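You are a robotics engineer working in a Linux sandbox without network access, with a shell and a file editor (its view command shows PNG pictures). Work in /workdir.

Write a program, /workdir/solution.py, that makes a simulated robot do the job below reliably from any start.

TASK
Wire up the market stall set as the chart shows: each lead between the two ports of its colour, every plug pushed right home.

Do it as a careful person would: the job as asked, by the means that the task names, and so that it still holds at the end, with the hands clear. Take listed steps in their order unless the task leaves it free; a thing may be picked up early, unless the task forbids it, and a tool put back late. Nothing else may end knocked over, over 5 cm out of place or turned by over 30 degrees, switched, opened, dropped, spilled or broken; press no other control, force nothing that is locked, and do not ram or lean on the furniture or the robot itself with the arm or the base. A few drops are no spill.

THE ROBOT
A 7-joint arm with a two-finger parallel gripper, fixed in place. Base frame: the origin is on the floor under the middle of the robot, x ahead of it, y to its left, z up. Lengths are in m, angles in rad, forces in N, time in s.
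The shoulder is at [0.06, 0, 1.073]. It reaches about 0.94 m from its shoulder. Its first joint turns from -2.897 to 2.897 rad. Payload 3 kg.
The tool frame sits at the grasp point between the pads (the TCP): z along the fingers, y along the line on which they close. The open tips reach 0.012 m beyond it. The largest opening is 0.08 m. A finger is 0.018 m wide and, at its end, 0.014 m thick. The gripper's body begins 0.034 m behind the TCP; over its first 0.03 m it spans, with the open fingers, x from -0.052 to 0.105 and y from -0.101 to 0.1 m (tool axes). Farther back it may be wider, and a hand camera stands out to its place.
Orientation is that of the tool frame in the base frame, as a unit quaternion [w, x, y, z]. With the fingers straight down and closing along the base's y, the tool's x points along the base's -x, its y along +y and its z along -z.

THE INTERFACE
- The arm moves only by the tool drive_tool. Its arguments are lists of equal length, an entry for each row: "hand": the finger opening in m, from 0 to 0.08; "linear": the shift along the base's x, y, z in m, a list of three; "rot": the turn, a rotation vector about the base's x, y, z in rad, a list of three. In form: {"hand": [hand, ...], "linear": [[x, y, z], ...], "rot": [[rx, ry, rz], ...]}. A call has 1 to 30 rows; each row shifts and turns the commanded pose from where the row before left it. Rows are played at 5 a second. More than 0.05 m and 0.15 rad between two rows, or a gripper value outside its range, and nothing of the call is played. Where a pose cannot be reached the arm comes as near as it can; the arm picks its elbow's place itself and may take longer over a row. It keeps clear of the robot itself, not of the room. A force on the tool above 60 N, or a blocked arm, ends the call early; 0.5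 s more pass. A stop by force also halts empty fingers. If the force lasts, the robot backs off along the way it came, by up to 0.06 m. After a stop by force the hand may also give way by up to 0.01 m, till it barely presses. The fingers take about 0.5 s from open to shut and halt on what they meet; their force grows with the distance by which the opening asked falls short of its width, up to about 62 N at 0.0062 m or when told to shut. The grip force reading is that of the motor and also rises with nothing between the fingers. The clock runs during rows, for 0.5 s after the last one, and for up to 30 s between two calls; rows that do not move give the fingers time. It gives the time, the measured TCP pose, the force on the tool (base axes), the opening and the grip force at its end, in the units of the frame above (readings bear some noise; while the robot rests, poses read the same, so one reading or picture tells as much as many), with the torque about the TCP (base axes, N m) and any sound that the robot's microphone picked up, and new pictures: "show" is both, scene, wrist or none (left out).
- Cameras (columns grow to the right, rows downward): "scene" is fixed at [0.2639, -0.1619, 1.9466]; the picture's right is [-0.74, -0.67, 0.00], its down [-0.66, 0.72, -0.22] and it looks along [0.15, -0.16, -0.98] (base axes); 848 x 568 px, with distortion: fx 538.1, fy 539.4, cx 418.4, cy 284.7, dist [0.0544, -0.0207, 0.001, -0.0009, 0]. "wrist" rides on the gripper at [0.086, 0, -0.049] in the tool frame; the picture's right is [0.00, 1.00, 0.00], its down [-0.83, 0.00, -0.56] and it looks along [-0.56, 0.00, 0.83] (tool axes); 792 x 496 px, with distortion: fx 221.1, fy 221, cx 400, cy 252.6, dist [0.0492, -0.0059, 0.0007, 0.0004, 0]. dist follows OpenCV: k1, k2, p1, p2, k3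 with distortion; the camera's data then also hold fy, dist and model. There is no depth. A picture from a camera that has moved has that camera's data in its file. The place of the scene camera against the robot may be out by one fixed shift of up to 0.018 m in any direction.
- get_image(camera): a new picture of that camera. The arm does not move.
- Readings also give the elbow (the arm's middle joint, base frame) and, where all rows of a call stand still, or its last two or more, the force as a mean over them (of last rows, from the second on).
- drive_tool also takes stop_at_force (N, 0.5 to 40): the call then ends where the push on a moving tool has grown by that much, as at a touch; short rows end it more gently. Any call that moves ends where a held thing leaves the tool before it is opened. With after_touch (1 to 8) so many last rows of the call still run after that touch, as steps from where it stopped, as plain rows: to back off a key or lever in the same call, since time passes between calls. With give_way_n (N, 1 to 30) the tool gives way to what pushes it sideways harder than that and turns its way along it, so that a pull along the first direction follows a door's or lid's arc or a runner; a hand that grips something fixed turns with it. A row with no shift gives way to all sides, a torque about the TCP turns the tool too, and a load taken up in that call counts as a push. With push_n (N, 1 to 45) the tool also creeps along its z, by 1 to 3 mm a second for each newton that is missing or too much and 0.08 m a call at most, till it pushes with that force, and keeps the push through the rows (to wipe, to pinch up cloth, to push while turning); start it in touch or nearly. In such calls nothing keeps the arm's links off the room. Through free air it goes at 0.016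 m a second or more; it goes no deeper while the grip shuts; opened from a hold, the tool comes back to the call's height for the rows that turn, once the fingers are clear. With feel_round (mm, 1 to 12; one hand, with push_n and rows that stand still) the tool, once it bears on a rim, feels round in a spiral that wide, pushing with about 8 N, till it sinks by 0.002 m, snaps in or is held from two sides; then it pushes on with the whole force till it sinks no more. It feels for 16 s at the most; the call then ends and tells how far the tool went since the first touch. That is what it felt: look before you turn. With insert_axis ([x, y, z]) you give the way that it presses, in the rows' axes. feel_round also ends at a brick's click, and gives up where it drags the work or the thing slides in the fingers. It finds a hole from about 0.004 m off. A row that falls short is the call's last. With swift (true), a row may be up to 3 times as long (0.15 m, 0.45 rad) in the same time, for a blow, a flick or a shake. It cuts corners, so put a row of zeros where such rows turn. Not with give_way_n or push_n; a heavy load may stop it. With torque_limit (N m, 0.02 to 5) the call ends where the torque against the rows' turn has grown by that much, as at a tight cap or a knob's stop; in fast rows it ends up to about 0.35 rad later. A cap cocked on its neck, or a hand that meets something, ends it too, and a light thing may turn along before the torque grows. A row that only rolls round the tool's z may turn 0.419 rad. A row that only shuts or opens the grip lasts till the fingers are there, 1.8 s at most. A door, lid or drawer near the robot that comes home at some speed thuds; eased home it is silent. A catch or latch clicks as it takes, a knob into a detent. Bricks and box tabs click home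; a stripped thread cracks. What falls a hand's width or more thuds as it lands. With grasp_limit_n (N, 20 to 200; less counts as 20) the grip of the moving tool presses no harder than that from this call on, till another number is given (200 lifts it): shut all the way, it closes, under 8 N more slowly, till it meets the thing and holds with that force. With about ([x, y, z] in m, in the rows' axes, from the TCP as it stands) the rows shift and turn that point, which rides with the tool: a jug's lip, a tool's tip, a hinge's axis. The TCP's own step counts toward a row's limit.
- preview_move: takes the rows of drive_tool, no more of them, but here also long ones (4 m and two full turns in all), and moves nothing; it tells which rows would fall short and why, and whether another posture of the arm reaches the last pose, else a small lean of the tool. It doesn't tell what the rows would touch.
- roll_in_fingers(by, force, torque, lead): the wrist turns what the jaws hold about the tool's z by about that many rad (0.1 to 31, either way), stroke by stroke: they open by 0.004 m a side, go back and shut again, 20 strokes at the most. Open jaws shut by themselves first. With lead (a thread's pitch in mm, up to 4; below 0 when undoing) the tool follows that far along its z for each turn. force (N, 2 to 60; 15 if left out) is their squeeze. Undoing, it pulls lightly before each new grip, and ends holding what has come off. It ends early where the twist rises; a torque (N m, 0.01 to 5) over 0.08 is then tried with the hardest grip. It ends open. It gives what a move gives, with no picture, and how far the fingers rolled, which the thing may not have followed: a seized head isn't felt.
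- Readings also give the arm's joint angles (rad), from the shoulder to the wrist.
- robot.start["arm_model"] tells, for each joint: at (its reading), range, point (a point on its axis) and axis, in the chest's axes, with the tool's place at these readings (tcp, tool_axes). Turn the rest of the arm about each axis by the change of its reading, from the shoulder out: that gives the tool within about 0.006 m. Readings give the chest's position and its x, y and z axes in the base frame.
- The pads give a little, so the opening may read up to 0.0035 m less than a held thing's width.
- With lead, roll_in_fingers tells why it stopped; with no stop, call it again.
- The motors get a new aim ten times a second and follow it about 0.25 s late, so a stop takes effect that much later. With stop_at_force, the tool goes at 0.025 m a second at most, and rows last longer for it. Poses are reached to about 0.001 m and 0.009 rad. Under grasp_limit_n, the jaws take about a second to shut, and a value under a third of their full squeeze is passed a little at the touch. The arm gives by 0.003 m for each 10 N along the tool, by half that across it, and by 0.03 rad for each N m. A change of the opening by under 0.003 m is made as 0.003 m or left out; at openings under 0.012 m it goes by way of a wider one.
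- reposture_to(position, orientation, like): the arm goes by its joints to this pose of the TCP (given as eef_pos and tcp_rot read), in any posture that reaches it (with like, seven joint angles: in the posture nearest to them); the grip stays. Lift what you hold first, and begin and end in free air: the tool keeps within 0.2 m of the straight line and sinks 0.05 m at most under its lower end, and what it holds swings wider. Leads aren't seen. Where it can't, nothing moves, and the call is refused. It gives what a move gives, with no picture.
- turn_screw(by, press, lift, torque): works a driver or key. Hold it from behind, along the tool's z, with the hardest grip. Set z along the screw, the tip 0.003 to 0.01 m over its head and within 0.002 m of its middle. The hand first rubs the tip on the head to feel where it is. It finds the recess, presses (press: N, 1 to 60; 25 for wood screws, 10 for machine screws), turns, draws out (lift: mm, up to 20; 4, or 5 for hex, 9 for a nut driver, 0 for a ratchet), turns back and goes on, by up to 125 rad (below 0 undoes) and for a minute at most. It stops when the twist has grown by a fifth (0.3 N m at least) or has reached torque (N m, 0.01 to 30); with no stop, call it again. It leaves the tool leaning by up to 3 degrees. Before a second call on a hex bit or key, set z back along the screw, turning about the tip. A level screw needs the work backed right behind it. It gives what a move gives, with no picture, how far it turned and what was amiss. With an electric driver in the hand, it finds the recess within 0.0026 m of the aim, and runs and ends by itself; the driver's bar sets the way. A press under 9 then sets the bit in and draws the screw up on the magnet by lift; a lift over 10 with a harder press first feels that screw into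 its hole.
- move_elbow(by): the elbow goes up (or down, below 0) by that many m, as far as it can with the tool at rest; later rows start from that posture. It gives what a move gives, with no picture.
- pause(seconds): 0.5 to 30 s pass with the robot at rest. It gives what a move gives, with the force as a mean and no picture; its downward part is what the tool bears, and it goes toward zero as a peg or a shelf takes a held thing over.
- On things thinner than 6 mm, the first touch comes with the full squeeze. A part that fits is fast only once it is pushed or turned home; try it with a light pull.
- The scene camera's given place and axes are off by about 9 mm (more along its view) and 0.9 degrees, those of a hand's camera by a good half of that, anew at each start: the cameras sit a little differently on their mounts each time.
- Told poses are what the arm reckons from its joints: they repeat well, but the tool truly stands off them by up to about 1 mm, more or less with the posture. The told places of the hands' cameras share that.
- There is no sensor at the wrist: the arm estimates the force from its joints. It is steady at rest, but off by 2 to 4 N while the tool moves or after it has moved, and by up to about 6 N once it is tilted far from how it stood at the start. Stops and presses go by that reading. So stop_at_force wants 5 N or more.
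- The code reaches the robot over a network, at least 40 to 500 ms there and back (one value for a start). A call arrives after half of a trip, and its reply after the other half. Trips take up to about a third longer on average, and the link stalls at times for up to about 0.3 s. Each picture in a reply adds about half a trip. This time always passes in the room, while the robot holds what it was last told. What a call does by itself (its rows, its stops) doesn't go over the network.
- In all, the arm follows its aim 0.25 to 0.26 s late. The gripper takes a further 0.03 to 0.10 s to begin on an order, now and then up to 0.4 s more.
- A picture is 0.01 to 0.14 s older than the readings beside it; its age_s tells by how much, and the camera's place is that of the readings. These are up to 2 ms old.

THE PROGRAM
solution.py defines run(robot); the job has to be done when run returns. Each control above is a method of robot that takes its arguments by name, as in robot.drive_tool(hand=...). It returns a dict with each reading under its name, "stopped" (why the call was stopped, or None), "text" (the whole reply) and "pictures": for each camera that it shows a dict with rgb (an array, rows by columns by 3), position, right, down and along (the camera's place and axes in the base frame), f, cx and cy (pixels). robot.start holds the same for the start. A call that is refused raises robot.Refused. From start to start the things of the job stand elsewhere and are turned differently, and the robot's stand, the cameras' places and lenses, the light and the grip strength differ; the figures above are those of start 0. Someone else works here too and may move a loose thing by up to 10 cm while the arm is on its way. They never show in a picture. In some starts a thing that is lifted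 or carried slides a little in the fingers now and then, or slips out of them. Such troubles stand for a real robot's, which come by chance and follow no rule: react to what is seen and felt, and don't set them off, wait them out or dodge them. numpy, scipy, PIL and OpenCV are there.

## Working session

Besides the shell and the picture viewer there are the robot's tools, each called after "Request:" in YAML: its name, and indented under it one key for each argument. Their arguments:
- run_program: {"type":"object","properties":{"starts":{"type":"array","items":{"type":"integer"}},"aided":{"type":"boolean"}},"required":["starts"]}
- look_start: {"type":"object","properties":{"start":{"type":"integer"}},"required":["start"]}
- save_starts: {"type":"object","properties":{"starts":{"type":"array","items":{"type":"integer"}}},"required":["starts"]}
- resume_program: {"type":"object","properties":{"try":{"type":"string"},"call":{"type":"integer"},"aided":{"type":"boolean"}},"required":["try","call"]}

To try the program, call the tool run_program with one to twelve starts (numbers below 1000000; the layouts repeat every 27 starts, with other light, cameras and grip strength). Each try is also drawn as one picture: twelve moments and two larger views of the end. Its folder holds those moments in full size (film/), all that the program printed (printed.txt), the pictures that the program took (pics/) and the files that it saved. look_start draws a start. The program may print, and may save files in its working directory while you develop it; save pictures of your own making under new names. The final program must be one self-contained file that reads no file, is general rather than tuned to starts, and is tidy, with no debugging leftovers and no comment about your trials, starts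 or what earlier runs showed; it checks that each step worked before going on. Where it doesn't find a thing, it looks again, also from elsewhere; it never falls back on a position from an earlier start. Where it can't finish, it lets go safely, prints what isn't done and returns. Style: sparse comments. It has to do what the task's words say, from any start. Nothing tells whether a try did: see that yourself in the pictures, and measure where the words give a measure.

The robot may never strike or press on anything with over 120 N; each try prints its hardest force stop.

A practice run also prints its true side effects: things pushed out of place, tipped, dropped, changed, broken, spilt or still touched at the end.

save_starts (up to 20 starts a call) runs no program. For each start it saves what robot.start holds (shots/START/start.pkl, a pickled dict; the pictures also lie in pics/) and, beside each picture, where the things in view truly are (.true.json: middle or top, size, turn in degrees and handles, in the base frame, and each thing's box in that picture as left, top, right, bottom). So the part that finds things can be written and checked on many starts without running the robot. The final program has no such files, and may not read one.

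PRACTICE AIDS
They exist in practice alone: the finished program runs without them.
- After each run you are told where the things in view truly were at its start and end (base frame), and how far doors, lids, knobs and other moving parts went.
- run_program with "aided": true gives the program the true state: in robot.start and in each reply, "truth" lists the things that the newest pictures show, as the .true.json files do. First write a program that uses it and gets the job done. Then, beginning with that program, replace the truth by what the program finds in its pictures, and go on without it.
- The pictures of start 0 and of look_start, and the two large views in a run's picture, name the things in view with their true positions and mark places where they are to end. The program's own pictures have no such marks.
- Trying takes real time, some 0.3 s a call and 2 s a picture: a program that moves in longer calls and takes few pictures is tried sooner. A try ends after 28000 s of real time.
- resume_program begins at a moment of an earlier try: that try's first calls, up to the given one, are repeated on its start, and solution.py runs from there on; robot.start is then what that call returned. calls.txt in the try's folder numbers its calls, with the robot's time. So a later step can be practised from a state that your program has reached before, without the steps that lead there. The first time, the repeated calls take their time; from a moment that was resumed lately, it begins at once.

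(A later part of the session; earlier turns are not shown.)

```bash
cd /workdir && sed -n '116,205p' src/35_plugs.py | grep -v '#DBG'; tail -22 solution.py
```

```text
def spot_plugs(view, ground):
    """The plugs that lie on a grid of table points 1 mm apart."""
    uv = view.project(ground + 0.006 * UP)
    masks = {colour: sample(mask, uv) for colour, mask in view.leads.items()}
    across = np.column_stack([ground[0, 1] - ground[0, 0], ground[1, 0] - ground[0, 0]]) * 1e6
    plugs = []
    for colour, mask in masks.items():
        bare = np.maximum(1 - mask - cv2.dilate(sum(masks.values()) - mask, disc(3)), 0)
        bulk = cv2.GaussianBlur(mask, (0, 0), 5) * (cv2.blur(mask, (61, 61)) < 0.5)
        for _ in range(5):
            _, peak, _, cell = cv2.minMaxLoc(bulk)
            if peak < 0.45:
                break
            cv2.circle(bulk, cell, 22, 0, -1)
            own, empty = (cv2.getRectSubPix(image, (91, 91), cell) for image in (mask, bare))
            place = ground[cell[::-1]] + KINDS[colour].height / 2 * UP
            guesses = []
            for yaw in np.arange(24) * np.pi / 12:
                plug = Plug(colour, place, [yaw, 0, 0])
                shape = np.zeros((71, 71), np.float32)
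                for part in (plug.corners(), plug.tail()):
                    rays = part - view.place
                    flat = view.place + rays * (ground[0, 0, 2] + 0.006 - view.place[2]) / rays[:, 2:]
                    fill_hull(shape, (flat - place) @ across + 35, 1)
                score = (cv2.matchTemplate(own - empty, shape, cv2.TM_CCORR)
                         - cv2.matchTemplate(own, cv2.dilate(shape, disc(5)) - shape, cv2.TM_CCORR)) / shape.sum()
                _, best, _, shift = cv2.minMaxLoc(score)
                guesses.append((best, yaw, shift))
            score, yaw, shift = max(guesses)
            if score < 0.25:
                continue
            plug = Plug(colour, place + across @ np.subtract(shift, 10) * 1e-6, [yaw, 0, 0])
            plug = fit_plug(plug, [view], FLAT)
            beyond = np.arange(0.002, 0.03, 0.002)
            wide = cv2.dilate(view.leads[colour], disc(2))
            behind, ahead = (sample(wide, view.project(plug.at(along))).sum() for along in (-beyond, BODY + beyond))
            if ahead > behind + 3:
                plug = fit_plug(Plug(colour, plug.place, [plug.yaw + np.pi, 0, 0]), [view], FLAT)
            if plug.match > 0.3:
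                plugs.append(plug)
    plugs.sort(key=lambda plug: -plug.match)
    return [p for i, p in enumerate(plugs) if not any(q.is_at(p) for q in plugs[:i])]


def overlaps(view, ground):
    """Pairs of leads of which the first lies over the second, and so cuts it in two in the picture."""
    def pieces(mask, bridge=0):
        return (np.bincount(cv2.connectedComponents(mask | bridge)[1][mask > 0]) > 60).sum()

    uv = view.project(ground + CABLE * UP)
    masks = {colour: np.uint8(sample(mask, uv) > 0.3) for colour, mask in view.leads.items()}
    for upper, lower in itertools.permutations(masks, 2):
        bridge = cv2.dilate(masks[lower], disc(9)) & cv2.dilate(cv2.erode(masks[upper], disc(1)), disc(3))
        if pieces(masks[lower], bridge) < pieces(masks[lower]):
            yield upper, lower


def trace_cable(view, plug, level):
    """Points 6 mm apart along the cable behind a plug, each with the heading towards the plug."""
    own = cv2.GaussianBlur(view.leads[plug.colour], (0, 0), 1.5)
    image = own + 0.25 * (sum(view.leads.values()) - view.leads[plug.colour])
    point, yaw, trace = plug.at(-0.01), plug.yaw, []
    for _ in range(20):
        bends = np.linspace(-0.4, 0.4, 17)
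        sag = 0.15 * (level + CABLE / 2 - point[2])
        steps = np.array([sag * UP - 0.006 * heading(yaw + bend) for bend in bends])
        scores = sample(image, view.project(point + np.multiply.outer([0.7, 1.0, 1.5, 2.0], steps))).mean(0)
        best = np.argmax(scores - 0.2 * np.abs(bends))
        if scores[best] < 0.2:
            break
        point, yaw = point + steps[best], yaw + bends[best]
        trace.append((point, yaw))
    return trace


def lead_layers(view, colour, own):
    """A layer for each lead and a last one for them all; -1 marks where the own boxes of one lead hide the view."""
    hidden = np.zeros(view.rgb.shape[:2], np.uint8)
    for corners in own:
        if ((corners - view.place) @ view.axes[:, 2]).min() > 0.01:
            fill_hull(hidden, view.project(corners), 1)
    others = [layer for other, layer in view.leads.items() if other != colour]
    return np.dstack(others + [np.where(hidden, -1, layer) for layer in (view.leads[colour], sum(view.leads.values()))])


        battery.put_back()
        fitter.inspect([battery.neighbour])
    for end in fitter.ends.values():
        if not end.in_place(end.port):
            print(f"Not done: the {end.port.device} is not back in its place.")
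    for port in stall.ports:
        if not port.home:
            print(f"Not done: no plug is home in the {port.device}'s {port.colour} port.")


def run(robot):
    arm = Arm(robot)
    try:
        stall, patches = survey(arm)
        arm.stall, fitter = stall, Fitter(arm, stall)
        find_ends(fitter, patches)
        wire_up(fitter)
        fitter.travel(stall.at(-0.2, np.clip(stall.local(arm.aim)[1], -0.25, 0.25), 0.25), tool_axes(stall.yaw, 0.1))
    except (Stuck, robot.Refused) as reason:
        print(f"Not done: the stall is not wired up, as {reason}.")
        arm.go(hand=min(arm.width + 0.01, 0.08), rest=2)
        arm.go(arm.aim + 0.08 * UP - 0.04 * arm.aim_axes[:, 2])
```

```bash
cd /workdir && python lint.py | grep -v "unused local"; python lint.py | grep "unused local" | awk '{print $3":"$4}' | tr '\n' ' ' | cut -c1-1500; echo; grep -n "#" solution.py | grep -v "# ------" | cut -c1-170; python -c "
import random; random.seed(7)
L=list(range(27)); random.shuffle(L); print([27*random.randrange(400,37000)+l for l in L], L)"
```

```text
undefined set()
unused set()
unread attrs set()
long lines 0
lead_pixels:bare misfit:corners spot_plugs:uv overlaps:uv trace_cable:sag hand_points:half is_snagged:across on:devices free:colour outline:low outline:high __init__:own next_lead:harm next_lead:seated harm:cable seated:colour tap:way 

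15:# hue and hue range in degrees, hole in square mm, plug body and nose in m, the rolls at which it goes in
24:# the chart's devices and their ports, from left to right
36:# the fingers' lean, their place ahead of the body's rear end and above its underside, and the plug's roll
43:# forces in N; a plug that is held lightly can line itself up with its port
52:# how far a device may be left from where it stood
331:# the middles of the pads in the tool frame when the hand is wide open
432:# doubt in a plug's place (along its own axes) and in its angles
756:        # The fingers open only once the hand is well on its way.
760:        # A stop leaves the robot's own aim unknown; at rest in free air it shows again.
827:# boxes in the frame of a device's first port: ahead, left, up
987:        # Close views with the hand turned various ways tell the camera's error from the ports' places.
1262:            # A box slides along the push and turns with its moment.
1282:            # The arm gives like a spring, so an aim that is never far ahead of it bounds the force.
1338:                # Bearing part of its weight keeps it from tipping.
1509:# plug: how the plug will lie in the fingers, for a grip from which it can go into its port
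1532:        # Shade under a plug makes it seem to dip a little.
1697:        # Coming with a little more lean than the grip needs lets the arm turn its wrist over in good time.
[712701, 98528, 401997, 93212, 995794, 246454, 523247, 752454, 266057, 967537, 219226, 556656, 330603, 193154, 343224, 669741, 183211, 980014, 121889, 116265, 375236, 889193, 951643, 767414, 566661, 834655, 812683] [9, 5, 21, 8, 7, 25, 14, 18, 26, 19, 13, 24, 15, 23, 0, 6, 16, 22, 11, 3, 17, 2, 1, 20, 12, 4, 10]
```

Request:
run_program:
  starts: [712701,98528,401997,93212,995794,246454,523247,752454,266057,967537,219226,556656]
  aided: false

```text
start 712701: the simulator could not run this start; take another

start 98528: the simulator could not run this start; take another

start 401997: the simulator could not run this start; take another

start 93212: the simulator could not run this start; take another

start 995794: the simulator could not run this start; take another

start 246454: the simulator could not run this start; take another

start 523247: the simulator could not run this start; take another

start 752454: the simulator could not run this start; take another

start 266057: the simulator could not run this start; take another

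start 967537: the simulator could not run this start; take another

start 219226: the simulator could not run this start; take another

start 556656: the simulator could not run this start; take another
```

```bash
cd /workdir && cp solution.py clean_064.py; for d in runs/064*; do echo "$d: $(cat $d/printed.txt)"; done; ls runs/064_start98528 runs/064_start98528/pics | head -20; ls runs/064_start98528/pics | tail -4
```

```text
runs/064*: cat: 'runs/064*/printed.txt': No such file or directory
ls: cannot access 'runs/064_start98528': No such file or directory
ls: cannot access 'runs/064_start98528/pics': No such file or directory
ls: cannot access 'runs/064_start98528/pics': No such file or directory
```

```bash
cd /workdir; df -h /workdir /tmp | cat; du -sh runs; free -m; ls -la solution.py; ls runs | tail -3
```

```text
Filesystem      Size  Used Avail Use% Mounted on
/dev/vda        252G   16G   66G  20% /
/dev/vda        252G   16G   66G  20% /
14G	runs
               total        used        free      shared  buff/cache   available
Mem:            3984         375        3606          13         253        3608
Swap:              0           0           0
-rw-r--r-- 1 agent agent 98163 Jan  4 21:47 solution.py
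063_start4061
063_start4064
063_start4072
```

Request:
run_program:
  starts: [5004,5000]
  aided: false

```text
start 5004: the program ran to its end; ended at 784 s after 277 calls; force stops 0; side effects: none; picture: runs/065_start5004/film.png
truly, at the start (base frame, m): orange lead middle [0.461, 0.445, 0.75]; orange plug middle [0.568, 0.514, 0.754], turned -77.0 degrees; orange plug middle [0.588, 0.43, 0.754], turned -77.0 degrees; blue lead middle [0.429, 0.294, 0.749]; blue plug middle [0.551, 0.327, 0.752], turned -95.0 degrees; blue plug middle [0.544, 0.242, 0.752], turned -95.0 degrees; green lead middle [0.437, 0.088, 0.75]; green plug middle [0.519, 0.184, 0.752], turned -60.0 degrees; green plug middle [0.561, 0.109, 0.752], turned -62.0 degrees; yellow lead middle [0.45, 0.026, 0.751]; yellow plug middle [0.577, 0.043, 0.754], turned -102.0 degrees; yellow plug middle [0.557, -0.041, 0.754], turned -103.0 degrees; red lead middle [0.416, -0.161, 0.75]; red plug middle [0.542, -0.169, 0.753], turned -113.0 degrees; red plug middle [0.508, -0.248, 0.753], turned -113.0 degrees; battery pack middle [0.77, -0.29, 0.831], turned -75.0 degrees
truly, at the end (base frame, m): orange lead middle [0.522, 0.466, 0.765]; orange plug middle [0.628, 0.544, 0.787], turned -88.0 degrees; orange plug middle [0.649, 0.405, 0.787], turned -90.0 degrees; blue lead middle [0.544, 0.288, 0.767]; blue plug middle [0.647, 0.345, 0.787], turned -90.0 degrees; blue plug middle [0.672, 0.232, 0.787], turned -96.0 degrees; green lead middle [0.545, 0.089, 0.765]; green plug middle [0.665, 0.171, 0.786], turned -94.0 degrees; green plug middle [0.646, -0.01, 0.787], turned -91.0 degrees; yellow lead middle [0.547, 0.006, 0.767]; yellow plug middle [0.662, 0.112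, 0.787], turned -95.0 degrees; yellow plug middle [0.647, -0.115, 0.787], turned -90.0 degrees; red lead middle [0.532, -0.237, 0.766]; red plug middle [0.645, -0.175, 0.787], turned -90.0 degrees; red plug middle [0.649, -0.28, 0.787], turned -75.0 degrees; stall till middle [0.77, 0.161, 0.876], turned -96.0 degrees

start 5000: the program ran to its end; ended at 811 s after 265 calls; force stops 0; side effects: none; picture: runs/065_start5000/film.png
truly, at the start (base frame, m): orange lead middle [0.481, 0.335, 0.736]; orange plug middle [0.608, 0.338, 0.741], turned -109.0 degrees; orange plug middle [0.58, 0.256, 0.741], turned -109.0 degrees; blue lead middle [0.485, 0.127, 0.736]; blue plug middle [0.601, 0.175, 0.738], turned -87.0 degrees; blue plug middle [0.605, 0.089, 0.738], turned -87.0 degrees; green lead middle [0.555, 0.121, 0.74]; green plug middle [0.668, 0.17, 0.738], turned -87.0 degrees; green plug middle [0.672, 0.084, 0.738], turned -87.0 degrees; yellow lead middle [0.456, 0.007, 0.737]; yellow plug middle [0.585, -0.031, 0.741], turned -126.0 degrees; yellow plug middle [0.516, -0.104, 0.742], turned -129.0 degrees; red lead middle [0.491, -0.117, 0.736]; red plug middle [0.611, -0.079, 0.739], turned -98.0 degrees; red plug middle [0.608, -0.166, 0.739], turned -92.0 degrees
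truly, at the end (base frame, m): orange lead middle [0.664, 0.412, 0.752]; orange plug middle [0.79, 0.458, 0.773], turned -99.0 degrees; orange plug middle [0.769, 0.325, 0.773], turned -99.0 degrees; blue lead middle [0.634, 0.226, 0.753]; blue plug middle [0.758, 0.266, 0.773], turned -99.0 degrees; blue plug middle [0.737, 0.147, 0.773], turned -98.0 degrees; green lead middle [0.607, 0.016, 0.756]; green plug middle [0.728, 0.087, 0.774], turned -97.0 degrees; green plug middle [0.703, -0.085, 0.773], turned -99.0 degrees; yellow lead middle [0.606, -0.099, 0.756]; yellow plug middle [0.722, 0.027, 0.773], turned -97.0 degrees; yellow plug middle [0.688, -0.189, 0.773], turned -99.0 degrees; red lead middle [0.596, -0.271, 0.752]; red plug middle [0.677, -0.248, 0.774], turned -99.0 degrees; red plug middle [0.727, -0.354, 0.773], turned -105.0 degrees; battery pack middle [0.827, -0.424, 0.817], turned -106.0 degrees
```

Request:
run_program:
  starts: [401997,5003,5002,246454,5009,5013,5021,5014,5008,5019,5010,5018]
  aided: false

```text
start 401997: the program ran to its end; ended at 754 s after 311 calls; force stops 0; side effects: none; picture: runs/066_start401997/film.png
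truly, at the start (base frame, m): orange lead middle [0.534, 0.43, 0.736]; orange plug middle [0.66, 0.446, 0.741], turned -102.0 degrees; orange plug middle [0.642, 0.362, 0.741], turned -102.0 degrees; blue lead middle [0.535, 0.212, 0.736]; blue plug middle [0.612, 0.307, 0.739], turned -63.0 degrees; blue plug middle [0.662, 0.235, 0.739], turned -59.0 degrees; green lead middle [0.539, 0.187, 0.738]; green plug middle [0.668, 0.178, 0.74], turned -117.0 degrees; green plug middle [0.625, 0.104, 0.739], turned -113.0 degrees; yellow lead middle [0.455, -0.057, 0.736]; yellow plug middle [0.571, -0.004, 0.741], turned -85.0 degrees; yellow plug middle [0.578, -0.09, 0.741], turned -85.0 degrees; red lead middle [0.311, -0.109, 0.733]; red plug middle [0.433, -0.076, 0.74], turned -94.0 degrees; red plug middle [0.425, -0.162, 0.74], turned -95.0 degrees
truly, at the end (base frame, m): orange lead middle [0.625, 0.413, 0.752]; orange plug middle [0.752, 0.456, 0.774], turned -100.0 degrees; orange plug middle [0.727, 0.323, 0.774], turned -101.0 degrees; blue lead middle [0.588, 0.229, 0.754]; blue plug middle [0.714, 0.265, 0.774], turned -101.0 degrees; blue plug middle [0.69, 0.154, 0.774], turned -101.0 degrees; green lead middle [0.554, 0.024, 0.753]; green plug middle [0.678, 0.094, 0.774], turned -99.0 degrees; green plug middle [0.649, -0.085, 0.774], turned -101.0 degrees; yellow lead middle [0.544, -0.057, 0.752]; yellow plug middle [0.669, 0.035, 0.774], turned -100.0 degrees; yellow plug middle [0.631, -0.188, 0.774], turned -101.0 degrees; red lead middle [0.495, -0.258, 0.753]; red plug middle [0.619, -0.247, 0.774], turned -101.0 degrees; red plug middle [0.593, -0.333, 0.774], turned -117.0 degrees; battery pack middle [0.677, -0.42, 0.818], turned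 -117.0 degrees

start 5003: the program ran to its end; ended at 1138 s after 423 calls; force stops 0; side effects: none; picture: runs/066_start5003/film.png
truly, at the start (base frame, m): orange lead middle [0.405, 0.346, 0.738]; orange plug middle [0.514, 0.412, 0.744], turned -79.0 degrees; orange plug middle [0.532, 0.328, 0.744], turned -79.0 degrees; blue lead middle [0.507, 0.326, 0.742]; blue plug middle [0.636, 0.36, 0.741], turned -112.0 degrees; blue plug middle [0.603, 0.28, 0.741], turned -112.0 degrees; green lead middle [0.445, 0.108, 0.739]; green plug middle [0.555, 0.169, 0.741], turned -81.0 degrees; green plug middle [0.569, 0.084, 0.741], turned -81.0 degrees; yellow lead middle [0.412, -0.041, 0.739]; yellow plug middle [0.523, 0.032, 0.744], turned -71.0 degrees; yellow plug middle [0.532, -0.052, 0.744], turned -74.0 degrees; red lead middle [0.458, -0.167, 0.739]; red plug middle [0.584, -0.181, 0.742], turned -119.0 degrees; red plug middle [0.543, -0.258, 0.742], turned -117.0 degrees
truly, at the end (base frame, m): orange lead middle [0.619, 0.476, 0.754]; orange plug middle [0.744, 0.526, 0.776], turned -101.0 degrees; orange plug middle [0.723, 0.387, 0.776], turned -96.0 degrees; blue lead middle [0.6, 0.248, 0.759]; blue plug middle [0.715, 0.328, 0.776], turned -96.0 degrees; blue plug middle [0.703, 0.214, 0.776], turned -96.0 degrees; green lead middle [0.577, 0.075, 0.755]; green plug middle [0.697, 0.154, 0.776], turned -95.0 degrees; green plug middle [0.679, -0.025, 0.776], turned -96.0 degrees; yellow lead middle [0.573, -0.008, 0.756]; yellow plug middle [0.693, 0.094, 0.777], turned -95.0 degrees; yellow plug middle [0.67, -0.13, 0.776], turned -96.0 degrees; red lead middle [0.576, -0.239, 0.755]; red plug middle [0.662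, -0.19, 0.776], turned -96.0 degrees; red plug middle [0.718, -0.29, 0.776], turned -102.0 degrees; battery pack middle [0.821, -0.353, 0.82], turned -102.0 degrees

start 5002: the program ran to its end; ended at 892 s after 301 calls; force stops 2, the hardest at 60 N; side effects: none; picture: runs/066_start5002/film.png
truly, at the start (base frame, m): orange lead middle [0.673, 0.229, 0.734]; orange plug middle [0.805, 0.24, 0.738], turned -105.0 degrees; orange plug middle [0.772, 0.159, 0.738], turned -101.0 degrees; blue lead middle [0.638, 0.147, 0.735]; blue plug middle [0.756, 0.099, 0.735], turned -132.0 degrees; blue plug middle [0.697, 0.037, 0.736], turned -131.0 degrees; green lead middle [0.595, 0.077, 0.733]; green plug middle [0.678, -0.017, 0.735], turned -159.0 degrees; green plug middle [0.598, -0.048, 0.735], turned -159.0 degrees; yellow lead middle [0.421, -0.128, 0.733]; yellow plug middle [0.539, -0.173, 0.738], turned -131.0 degrees; yellow plug middle [0.484, -0.239, 0.738], turned -134.0 degrees; red lead middle [0.402, -0.15, 0.734]; red plug middle [0.512, -0.206, 0.736], turned -134.0 degrees; red plug middle [0.453, -0.268, 0.736], turned -137.0 degrees
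truly, at the end (base frame, m): orange lead middle [0.785, 0.162, 0.749]; orange plug middle [0.91, 0.174, 0.77], turned -119.0 degrees; orange plug middle [0.875, 0.06, 0.77], turned -125.0 degrees; blue lead middle [0.729, 0.048, 0.752]; blue plug middle [0.839, 0.012, 0.77], turned -125.0 degrees; blue plug middle [0.773, -0.082, 0.77], turned -125.0 degrees; green lead middle [0.595, -0.142, 0.75]; green plug middle [0.738, -0.132, 0.77], turned -125.0 degrees; green plug middle [0.635, -0.279, 0.77], turned -125.0 degrees; yellow lead middle [0.552, -0.212, 0.748]; yellow plug middle [0.705, -0.182, 0.77], turned -125.0 degrees; yellow plug middle [0.577, -0.366, 0.77], turned -126.0 degrees; red lead middle [0.448, -0.413, 0.75]; red plug middle [0.541, -0.415, 0.77], turned -125.0 degrees; red plug middle [0.554, -0.515, 0.77], turned -136.0 degrees; battery pack middle [0.602, -0.626, 0.814], turned -137.0 degrees

start 246454: the program ran to its end; ended at 734 s after 253 calls; force stops 0; side effects: none; picture: runs/066_start246454/film.png
truly, at the start (base frame, m): orange lead middle [0.74, 0.088, 0.738]; orange plug middle [0.831, -0.001, 0.743], turned -154.0 degrees; orange plug middle [0.754, -0.039, 0.743], turned -154.0 degrees; blue lead middle [0.594, -0.121, 0.738]; blue plug middle [0.718, -0.111, 0.74], turned -104.0 degrees; blue plug middle [0.698, -0.195, 0.74], turned -105.0 degrees; green lead middle [0.51, -0.214, 0.738]; green plug middle [0.621, -0.276, 0.74], turned -139.0 degrees; green plug middle [0.554, -0.329, 0.74], turned -142.0 degrees; yellow lead middle [0.386, -0.31, 0.738]; yellow plug middle [0.491, -0.382, 0.743], turned -144.0 degrees; yellow plug middle [0.421, -0.432, 0.743], turned -144.0 degrees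; red lead middle [0.183, -0.433, 0.738]; red plug middle [0.304, -0.468, 0.741], turned -126.0 degrees; red plug middle [0.253, -0.538, 0.741], turned -126.0 degrees
truly, at the end (base frame, m): orange lead middle [0.75, -0.029, 0.754]; orange plug middle [0.876, -0.052, 0.775], turned -127.0 degrees; orange plug middle [0.802, -0.158, 0.775], turned -137.0 degrees; blue lead middle [0.634, -0.155, 0.756]; blue plug middle [0.757, -0.198, 0.775], turned -137.0 degrees; blue plug middle [0.673, -0.277, 0.775], turned -137.0 degrees; green lead middle [0.489, -0.297, 0.753]; green plug middle [0.63, -0.318, 0.775], turned -137.0 degrees; green plug middle [0.499, -0.441, 0.775], turned -138.0 degrees; yellow lead middle [0.437, -0.357, 0.756]; yellow plug middle [0.587, -0.361, 0.775], turned -136.0 degrees; yellow plug middle [0.424, -0.515, 0.775], turned -137.0 degrees; red lead middle [0.26, -0.534, 0.755]; red plug middle [0.379, -0.555, 0.775], turned -137.0 degrees; red plug middle [0.32, -0.656, 0.775], turned -125.0 degrees; battery pack middle [0.391, -0.755, 0.819], turned -125.0 degrees

start 5009: the program ran to its end; ended at 669 s after 274 calls; force stops 0; side effects: none; picture: runs/066_start5009/film.png
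truly, at the start (base frame, m): orange lead middle [0.101, 0.742, 0.748]; orange plug middle [0.187, 0.836, 0.752], turned -62.0 degrees; orange plug middle [0.227, 0.76, 0.752], turned -62.0 degrees; blue lead middle [0.291, 0.537, 0.747]; blue plug middle [0.308, 0.659, 0.75], turned -23.0 degrees; blue plug middle [0.387, 0.624, 0.75], turned -23.0 degrees; green lead middle [0.281, 0.398, 0.747]; green plug middle [0.347, 0.505, 0.75], turned -52.0 degrees; green plug middle [0.4, 0.437, 0.75], turned -52.0 degrees; yellow lead middle [0.4, 0.335, 0.748]; yellow plug middle [0.493, 0.422, 0.752], turned -67.0 degrees; yellow plug middle [0.527, 0.343, 0.752], turned -67.0 degrees; red lead middle [0.493, 0.145, 0.748]; red plug middle [0.594, 0.221, 0.751], turned -73.0 degrees; red plug middle [0.619, 0.138, 0.751], turned -73.0 degrees
truly, at the end (base frame, m): orange lead middle [0.204, 0.709, 0.764]; orange plug middle [0.243, 0.824, 0.785], turned -56.0 degrees; orange plug middle [0.343, 0.744, 0.785], turned -56.0 degrees; blue lead middle [0.307, 0.586, 0.765]; blue plug middle [0.375, 0.693, 0.785], turned -56.0 degrees; blue plug middle [0.439, 0.597, 0.785], turned -56.0 degrees; green lead middle [0.431, 0.409, 0.765]; green plug middle [0.473, 0.547, 0.785], turned -56.0 degrees; green plug middle [0.573, 0.398, 0.785], turned -56.0 degrees; yellow lead middle [0.48, 0.345, 0.763]; yellow plug middle [0.508, 0.499, 0.785], turned -56.0 degrees; yellow plug middle [0.633, 0.312, 0.785], turned -56.0 degrees; red lead middle [0.61, 0.154, 0.765]; red plug middle [0.666, 0.261, 0.785], turned -56.0 degrees; red plug middle [0.734, 0.193, 0.785], turned -47.0 degrees; battery pack middle [0.845, 0.243, 0.829], turned -46.0 degrees

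start 5013: the program ran to its end; ended at 689 s after 287 calls; force stops 0; side effects: none; picture: runs/066_start5013/film.png
truly, at the start (base frame, m): orange lead middle [0.38, 0.59, 0.747]; orange plug middle [0.5, 0.631, 0.751], turned -91.0 degrees; orange plug middle [0.499, 0.545, 0.751], turned -91.0 degrees; blue lead middle [0.448, 0.517, 0.746]; blue plug middle [0.565, 0.564, 0.749], turned -88.0 degrees; blue plug middle [0.567, 0.478, 0.749], turned -88.0 degrees; green lead middle [0.422, 0.312, 0.746]; green plug middle [0.548, 0.326, 0.749], turned -104.0 degrees; green plug middle [0.527, 0.242, 0.749], turned -104.0 degrees; yellow lead middle [0.45, 0.055, 0.747]; yellow plug middle [0.561, 0.115, 0.751], turned -81.0 degrees; yellow plug middle [0.575, 0.03, 0.751], turned -81.0 degrees; red lead middle [0.361, -0.018, 0.746]; red plug middle [0.48, 0.023, 0.75], turned -91.0 degrees; red plug middle [0.479, -0.063, 0.75], turned -91.0 degrees
truly, at the end (base frame, m): orange lead middle [0.517, 0.551, 0.764]; orange plug middle [0.625, 0.652, 0.784], turned -92.0 degrees; orange plug middle [0.623, 0.516, 0.784], turned -87.0 degrees; blue lead middle [0.513, 0.408, 0.764]; blue plug middle [0.624, 0.457, 0.784], turned -87.0 degrees; blue plug middle [0.63, 0.342, 0.784], turned -87.0 degrees; green lead middle [0.525, 0.186, 0.763]; green plug middle [0.632, 0.282, 0.784], turned -87.0 degrees; green plug middle [0.641, 0.102, 0.784], turned -87.0 degrees; yellow lead middle [0.534, 0.105, 0.762]; yellow plug middle [0.637, 0.222, 0.784], turned -87.0 degrees; yellow plug middle [0.648, -0.003, 0.784], turned -88.0 degrees; red lead middle [0.542, -0.137, 0.763]; red plug middle [0.649, -0.063, 0.784], turned -87.0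 degrees; red plug middle [0.665, -0.177, 0.784], turned -80.0 degrees; battery pack middle [0.784, -0.197, 0.827], turned -80.0 degrees

start 5021: the program ran to its end; ended at 729 s after 251 calls; force stops 1, the hardest at 60 N; side effects: none; picture: runs/066_start5021/film.png
truly, at the start (base frame, m): orange lead middle [0.1, 0.594, 0.74]; orange plug middle [0.126, 0.719, 0.745], turned -31.0 degrees; orange plug middle [0.199, 0.674, 0.745], turned -31.0 degrees; blue lead middle [0.248, 0.447, 0.74]; blue plug middle [0.279, 0.569, 0.743], turned -33.0 degrees; blue plug middle [0.349, 0.52, 0.743], turned -39.0 degrees; green lead middle [0.361, 0.416, 0.74]; green plug middle [0.42, 0.529, 0.743], turned -48.0 degrees; green plug middle [0.475, 0.463, 0.743], turned -48.0 degrees; yellow lead middle [0.448, 0.294, 0.74]; yellow plug middle [0.542, 0.379, 0.745], turned -68.0 degrees; yellow plug middle [0.575, 0.3, 0.745], turned -68.0 degrees; red lead middle [0.566, 0.164, 0.74]; red plug middle [0.676, 0.225, 0.744], turned -81.0 degrees; red plug middle [0.69, 0.14, 0.744], turned -81.0 degrees
truly, at the end (base frame, m): orange lead middle [0.174, 0.649, 0.756]; orange plug middle [0.209, 0.773, 0.778], turned -42.0 degrees; orange plug middle [0.303, 0.692, 0.778], turned -46.0 degrees; blue lead middle [0.3, 0.525, 0.758]; blue plug middle [0.343, 0.647, 0.778], turned -47.0 degrees; blue plug middle [0.423, 0.564, 0.777], turned -46.0 degrees; green lead middle [0.443, 0.384, 0.753]; green plug middle [0.464, 0.521, 0.777], turned -46.0 degrees; green plug middle [0.586, 0.39, 0.777], turned -48.0 degrees; yellow lead middle [0.506, 0.321, 0.755]; yellow plug middle [0.507, 0.479, 0.777], turned -46.0 degrees; yellow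 plug middle [0.661, 0.315, 0.778], turned -47.0 degrees; red lead middle [0.678, 0.168, 0.757]; red plug middle [0.701, 0.27, 0.777], turned -47.0 degrees; red plug middle [0.802, 0.242, 0.777], turned -47.0 degrees; battery pack middle [0.913, 0.29, 0.821], turned -47.0 degrees

start 5014: the program ran to its end; ended at 895 s after 316 calls; force stops 0; side effects: none; picture: runs/066_start5014/film.png
truly, at the start (base frame, m): orange lead middle [0.387, 0.35, 0.749]; orange plug middle [0.513, 0.367, 0.757], turned -102.0 degrees; orange plug middle [0.495, 0.283, 0.757], turned -102.0 degrees; blue lead middle [0.463, 0.165, 0.752]; blue plug middle [0.59, 0.158, 0.754], turned -113.0 degrees; blue plug middle [0.554, 0.08, 0.754], turned -112.0 degrees; green lead middle [0.464, 0.18, 0.753]; green plug middle [0.582, 0.209, 0.754], turned -96.0 degrees; green plug middle [0.581, 0.124, 0.754], turned -103.0 degrees; yellow lead middle [0.37, -0.124, 0.752]; yellow plug middle [0.467, -0.042, 0.757], turned -70.0 degrees; yellow plug middle [0.497, -0.123, 0.757], turned -70.0 degrees; red lead middle [0.4, -0.319, 0.752]; red plug middle [0.517, -0.271, 0.755], turned -88.0 degrees; red plug middle [0.521, -0.357, 0.755], turned -88.0 degrees; stall till middle [0.746, 0.042, 0.878], turned -109.0 degrees
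truly, at the end (base frame, m): orange lead middle [0.621, 0.397, 0.767]; orange plug middle [0.75, 0.435, 0.789], turned -106.0 degrees; orange plug middle [0.716, 0.296, 0.789], turned -104.0 degrees; blue lead middle [0.572, 0.219, 0.769]; blue plug middle [0.7, 0.239, 0.789], turned -104.0 degrees; blue plug middle [0.666, 0.132, 0.789], turned -108.0 degrees; green lead middle [0.525, 0.01, 0.766]; green plug middle [0.647, 0.075, 0.788], turned -108.0 degrees; green plug middle [0.617, -0.107, 0.789], turned -104.0 degrees; yellow lead middle [0.508, -0.072, 0.767]; yellow plug middle [0.63, 0.017, 0.789], turned -108.0 degrees; yellow plug middle [0.594, -0.209, 0.789], turned -104.0 degrees; red lead middle [0.488, -0.31, 0.768]; red plug middle [0.578, -0.267, 0.789], turned -104.0 degrees; red plug middle [0.622, -0.384, 0.789], turned -113.0 degrees; battery pack middle [0.71, -0.468, 0.833], turned -114.0 degrees

start 5008: the program ran to its end; ended at 755 s after 290 calls; force stops 0; side effects: none; picture: runs/066_start5008/film.png
truly, at the start (base frame, m): orange lead middle [0.451, 0.531, 0.752]; orange plug middle [0.567, 0.59, 0.756], turned -81.0 degrees; orange plug middle [0.572, 0.511, 0.756], turned -79.0 degrees; blue lead middle [0.477, 0.42, 0.752]; blue plug middle [0.598, 0.427, 0.753], turned -108.0 degrees; blue plug middle [0.582, 0.343, 0.753], turned -107.0 degrees; green lead middle [0.469, 0.229, 0.752]; green plug middle [0.595, 0.242, 0.753], turned -107.0 degrees; green plug middle [0.569, 0.16, 0.753], turned -107.0 degrees; yellow lead middle [0.342, 0.126, 0.75]; yellow plug middle [0.45, 0.193, 0.756], turned -78.0 degrees; yellow plug middle [0.468, 0.109, 0.756], turned -78.0 degrees; red lead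 middle [0.446, -0.12, 0.751]; red plug middle [0.572, -0.133, 0.754], turned -116.0 degrees; red plug middle [0.534, -0.21, 0.754], turned -116.0 degrees
truly, at the end (base frame, m): orange lead middle [0.565, 0.492, 0.768]; orange plug middle [0.68, 0.583, 0.788], turned -92.0 degrees; orange plug middle [0.673, 0.441, 0.788], turned -94.0 degrees; blue lead middle [0.55, 0.355, 0.767]; blue plug middle [0.666, 0.381, 0.788], turned -95.0 degrees; blue plug middle [0.653, 0.268, 0.787], turned -98.0 degrees; green lead middle [0.53, 0.125, 0.768]; green plug middle [0.646, 0.208, 0.788], turned -96.0 degrees; green plug middle [0.637, 0.029, 0.788], turned -99.0 degrees; yellow lead middle [0.529, 0.044, 0.768]; yellow plug middle [0.641, 0.148, 0.788], turned -96.0 degrees; yellow plug middle [0.631, -0.077, 0.789], turned -95.0 degrees; red lead middle [0.497, -0.184, 0.767]; red plug middle [0.624, -0.137, 0.788], turned -95.0 degrees; red plug middle [0.598, -0.251, 0.788], turned -86.0 degrees; stall till middle [0.75, 0.195, 0.877], turned -97.0 degrees

start 5019: the program ran to its end; ended at 674 s after 241 calls; force stops 0; side effects: none; picture: runs/066_start5019/film.png
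truly, at the start (base frame, m): orange lead middle [0.607, 0.438, 0.75]; orange plug middle [0.735, 0.442, 0.755], turned -108.0 degrees; orange plug middle [0.708, 0.36, 0.755], turned -108.0 degrees; blue lead middle [0.508, 0.221, 0.75]; blue plug middle [0.615, 0.286, 0.752], turned -79.0 degrees; blue plug middle [0.632, 0.202, 0.752], turned -79.0 degrees; green lead middle [0.578, 0.152, 0.752]; green plug middle [0.704, 0.158, 0.752], turned -109.0 degrees; green plug middle [0.675, 0.076, 0.752], turned -109.0 degrees; yellow lead middle [0.458, -0.036, 0.75]; yellow plug middle [0.573, 0.019, 0.755], turned -84.0 degrees; yellow plug middle [0.582, -0.067, 0.755], turned -84.0 degrees; red lead middle [0.437, -0.294, 0.75]; red plug middle [0.543, -0.227, 0.753], turned -78.0 degrees; red plug middle [0.561, -0.311, 0.753], turned -78.0 degrees
truly, at the end (base frame, m): orange lead middle [0.672, 0.425, 0.766]; orange plug middle [0.792, 0.476, 0.787], turned -101.0 degrees; orange plug middle [0.78, 0.333, 0.787], turned -102.0 degrees; blue lead middle [0.641, 0.24, 0.767]; blue plug middle [0.766, 0.275, 0.787], turned -102.0 degrees; blue plug middle [0.743, 0.162, 0.787], turned -102.0 degrees; green lead middle [0.603, 0.034, 0.768]; green plug middle [0.731, 0.103, 0.787], turned -100.0 degrees; green plug middle [0.695, -0.073, 0.787], turned -102.0 degrees; yellow lead middle [0.592, -0.046, 0.765]; yellow plug middle [0.721, 0.043, 0.787], turned -101.0 degrees; yellow plug middle [0.676, -0.177, 0.787], turned -102.0 degrees; red lead middle [0.543, -0.259, 0.766]; red plug middle [0.662, -0.235, 0.787], turned -101.0 degrees; red plug middle [0.647, -0.34, 0.787], turned -117.0 degrees; battery pack middle [0.731, -0.427, 0.831], turned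 -117.0 degrees

start 5010: the program ran to its end; ended at 657 s after 252 calls; force stops 0; side effects: none; picture: runs/066_start5010/film.png
truly, at the start (base frame, m): orange lead middle [0.721, 0.034, 0.75]; orange plug middle [0.805, -0.062, 0.755], turned -159.0 degrees; orange plug middle [0.724, -0.094, 0.755], turned -159.0 degrees; blue lead middle [0.554, -0.077, 0.75]; blue plug middle [0.675, -0.111, 0.753], turned -126.0 degrees; blue plug middle [0.625, -0.181, 0.753], turned -126.0 degrees; green lead middle [0.449, -0.288, 0.752]; green plug middle [0.529, -0.387, 0.753], turned -164.0 degrees; green plug middle [0.447, -0.411, 0.753], turned -164.0 degrees; yellow lead middle [0.426, -0.132, 0.75]; yellow plug middle [0.496, -0.238, 0.755], turned -166.0 degrees; yellow plug middle [0.412, -0.258, 0.755], turned -166.0 degrees; red lead middle [0.179, -0.39, 0.75]; red plug middle [0.304, -0.41, 0.754], turned -119.0 degrees; red plug middle [0.261, -0.485, 0.754], turned -119.0 degrees
truly, at the end (base frame, m): orange lead middle [0.798, -0.055, 0.767]; orange plug middle [0.929, -0.102, 0.788], turned -139.0 degrees; orange plug middle [0.813, -0.189, 0.788], turned -139.0 degrees; blue lead middle [0.646, -0.178, 0.768]; blue plug middle [0.766, -0.226, 0.788], turned -139.0 degrees; blue plug middle [0.679, -0.302, 0.788], turned -139.0 degrees; green lead middle [0.489, -0.319, 0.765]; green plug middle [0.634, -0.341, 0.787], turned -139.0 degrees; green plug middle [0.498, -0.458, 0.787], turned -140.0 degrees; yellow lead middle [0.434, -0.372, 0.767]; yellow plug middle [0.589, -0.382, 0.787], turned -139.0 degrees; yellow plug middle [0.419, -0.529, 0.788], turned -139.0 degrees; red lead middle [0.253, -0.506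, 0.767]; red plug middle [0.373, -0.567, 0.788], turned -139.0 degrees; red plug middle [0.282, -0.623, 0.788], turned -139.0 degrees; battery pack middle [0.326, -0.736, 0.831], turned -139.0 degrees

start 5018: the program ran to its end; ended at 646 s after 238 calls; force stops 0; side effects: none; picture: runs/066_start5018/film.png
truly, at the start (base frame, m): orange lead middle [0.484, 0.441, 0.734]; orange plug middle [0.611, 0.454, 0.74], turned -104.0 degrees; orange plug middle [0.59, 0.37, 0.74], turned -104.0 degrees; blue lead middle [0.531, 0.223, 0.735]; blue plug middle [0.649, 0.267, 0.737], turned -90.0 degrees; blue plug middle [0.65, 0.181, 0.737], turned -90.0 degrees; green lead middle [0.505, 0.058, 0.735]; green plug middle [0.599, 0.133, 0.737], turned -73.0 degrees; green plug middle [0.637, 0.053, 0.737], turned -79.0 degrees; yellow lead middle [0.49, 0.021, 0.737]; yellow plug middle [0.611, -0.02, 0.74], turned -128.0 degrees; yellow plug middle [0.557, -0.087, 0.74], turned -127.0 degrees; red lead middle [0.39, -0.216, 0.735]; red plug middle [0.493, -0.143, 0.738], turned -75.0 degrees; red plug middle [0.515, -0.226, 0.738], turned -75.0 degrees
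truly, at the end (base frame, m): orange lead middle [0.658, 0.413, 0.75]; orange plug middle [0.78, 0.465, 0.772], turned -95.0 degrees; orange plug middle [0.767, 0.323, 0.772], turned -104.0 degrees; blue lead middle [0.625, 0.234, 0.752]; blue plug middle [0.751, 0.265, 0.772], turned -103.0 degrees; blue plug middle [0.724, 0.153, 0.772], turned -103.0 degrees; green lead middle [0.582, 0.025, 0.751]; green plug middle [0.71, 0.094, 0.772], turned -102.0 degrees; green plug middle [0.669, -0.08, 0.772], turned -103.0 degrees; yellow lead middle [0.566, -0.05, 0.751]; yellow plug middle [0.698, 0.035, 0.772], turned -101.0 degrees; yellow plug middle [0.647, -0.183, 0.772], turned -104.0 degrees; red lead middle [0.497, -0.253, 0.752]; red plug middle [0.632, -0.241, 0.772], turned -103.0 degrees; red plug middle [0.581, -0.338, 0.772], turned -111.0 degrees; stall till middle [0.813, 0.07, 0.861], turned -103.0 degrees
```

```bash
cd /workdir && for d in runs/06[56]*; do echo "$d: $(cat $d/printed.txt)"; done; ls runs/065_start5000; ls runs/065_start5000/pics | tail -4
```

```text
runs/065_start5000: 
runs/065_start5004: 
runs/066_start246454: 
runs/066_start401997: 
runs/066_start5002: 
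runs/066_start5003: 
runs/066_start5008: 
runs/066_start5009: 
runs/066_start5010: 
runs/066_start5013: 
runs/066_start5014: 
runs/066_start5018: 
runs/066_start5019: 
runs/066_start5021: 
calls.txt
film
film.png
pics
printed.txt
solution.py
303_wrist.json
303_wrist.png
304_wrist.json
304_wrist.png
```

```bash
cd /workdir && cmp solution.py clean_064.py && wc -l solution.py && ls runs | tail -20 && ls runs/066_start5002 runs/066_start5021
```

```text
2007 solution.py
063_start4055
063_start4057
063_start4058
063_start4061
063_start4064
063_start4072
065_start5000
065_start5004
066_start246454
066_start401997
066_start5002
066_start5003
066_start5008
066_start5009
066_start5010
066_start5013
066_start5014
066_start5018
066_start5019
066_start5021
runs/066_start5002:
calls.txt
film
film.png
pics
printed.txt
solution.py

runs/066_start5021:
calls.txt
film
film.png
pics
printed.txt
solution.py
```

View /workdir/runs/066_start5002/film.png

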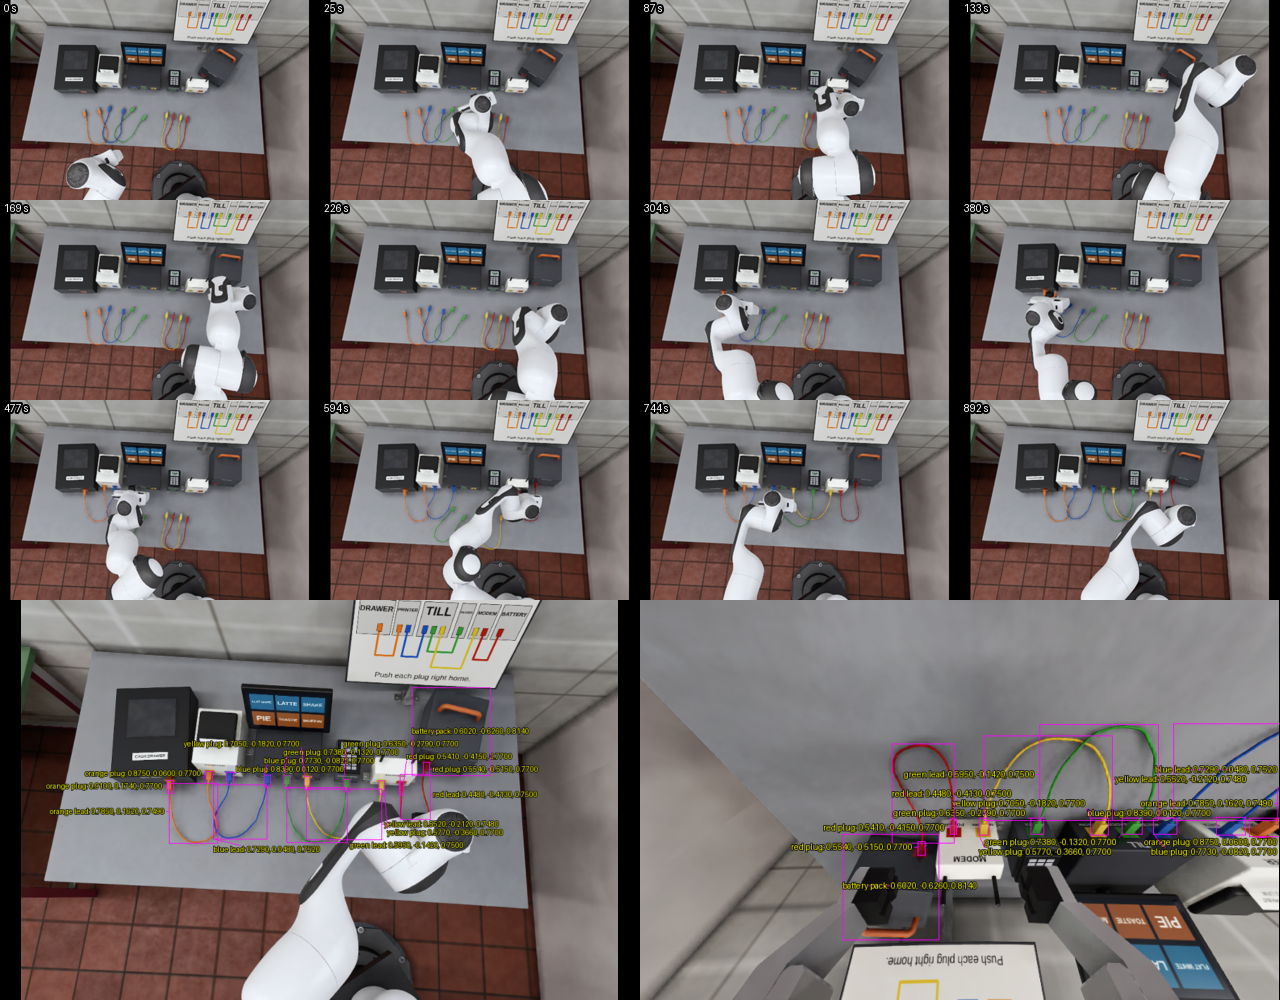

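View /workdir/runs/066_start5021/film.png

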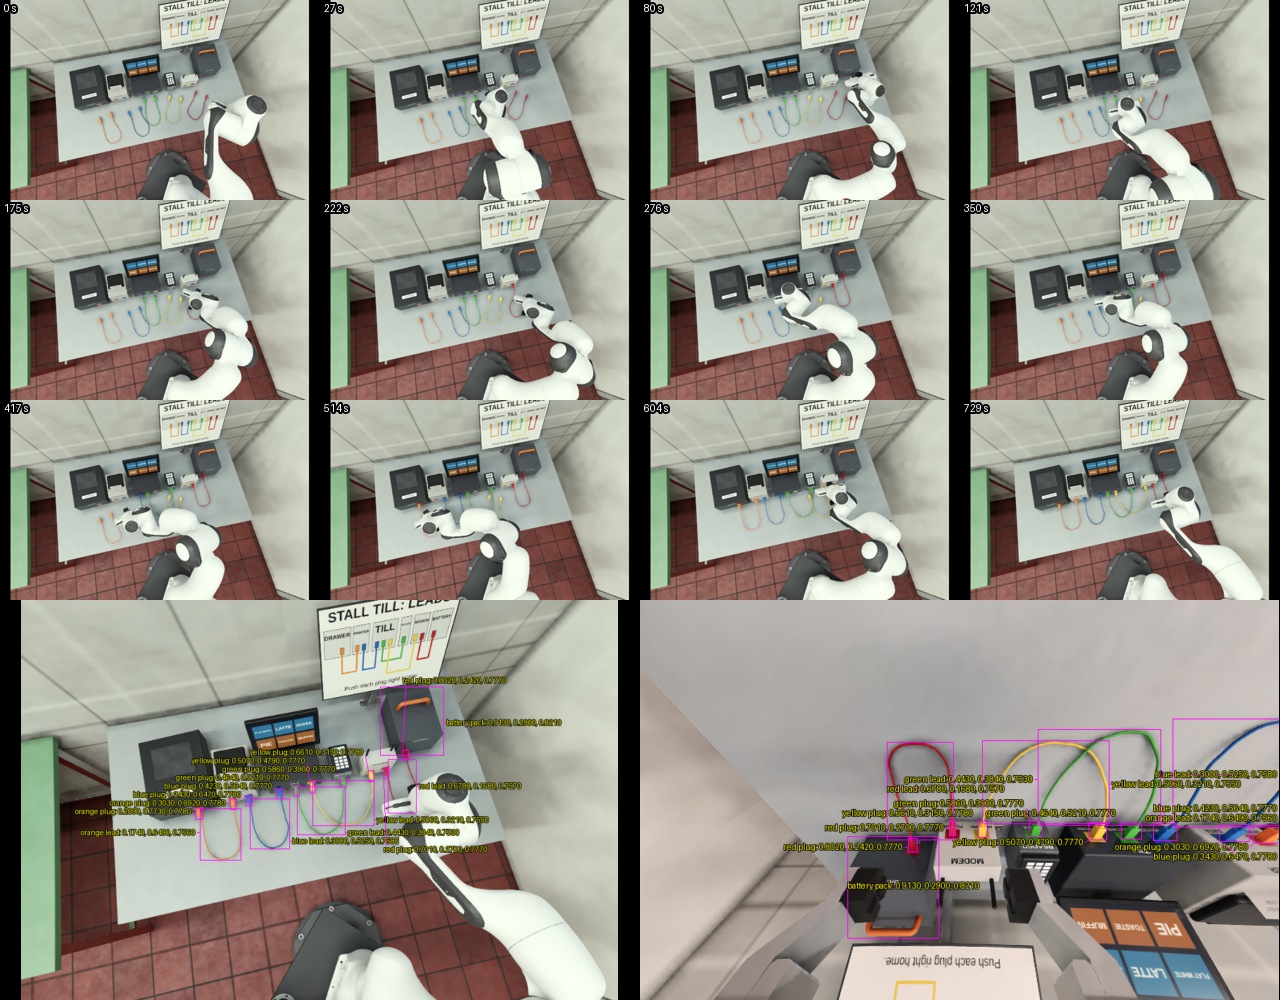

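```bash
cd /workdir && wc -l runs/066_start5002/calls.txt runs/066_start5021/calls.txt && head -5 runs/066_start5002/calls.txt | cut -c1-300; grep -n -i "60\b\|force" runs/066_start5002/calls.txt | cut -c1-200 | head -20
```

```text
  301 runs/066_start5002/calls.txt
  251 runs/066_start5021/calls.txt
  552 total
1 1.6 s drive_tool
2 5.8 s drive_tool
3 8.7 s drive_tool
4 12.5 s drive_tool
5 15.0 s drive_tool
33:33 160.0 s drive_tool
60:60 286.4 s drive_tool
138:138 460.0 s drive_tool
160:160 513.9 s drive_tool
260:260 730.5 s drive_tool
297:297 860.6 s drive_tool
```

```bash
cd /workdir && cat build.sh && ls src && sh build.sh && wc -l solution.py && grep -n "stopped" src/*.py | head -30
```

```text
cd /workdir; if [ "$1" = clean ]; then cat src/*.py | grep -v '#DBG' | sed -e :a -e '/^\n*$/{$d;N;ba' -e '}' > solution.py; else cat src/*.py > solution.py; fi; python -m pyflakes solution.py 2>/dev/null; python -c "import solution"; wc -l solution.py
10_core.py
20_ports.py
25_calib.py
30_leads.py
35_plugs.py
40_arm.py
50_survey.py
60_scout.py
65_room.py
70_socket.py
75_fitter.py
80_job.py
90_dbg.py
2073 solution.py
2073 solution.py
src/40_arm.py:62:        return "force" in str(self.reply.get("stopped"))
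src/40_arm.py:122:        """Drives through the waypoints; False if the robot stopped or fell short."""
src/40_arm.py:146:            if self.reply["stopped"] or "out of reach" in self.reply["text"]:
src/90_dbg.py:6:    dbg("   #%d t=%.1f" % (len(LOG) - 1, r["time"]), np.round(a.place, 4), "err", np.round((a.place - wp[-1][0]) * 1e3, 1), "F", a.force, "w", a.width, r["grip_force"], "P" if a.view else "", r["stopped"] or "", {k: v for k, v in r.items() if k not in LOG[0] and k not in ("mean force", "truth") and "joints allow" not in k and "stop" not in k} or "")  #DBG
```

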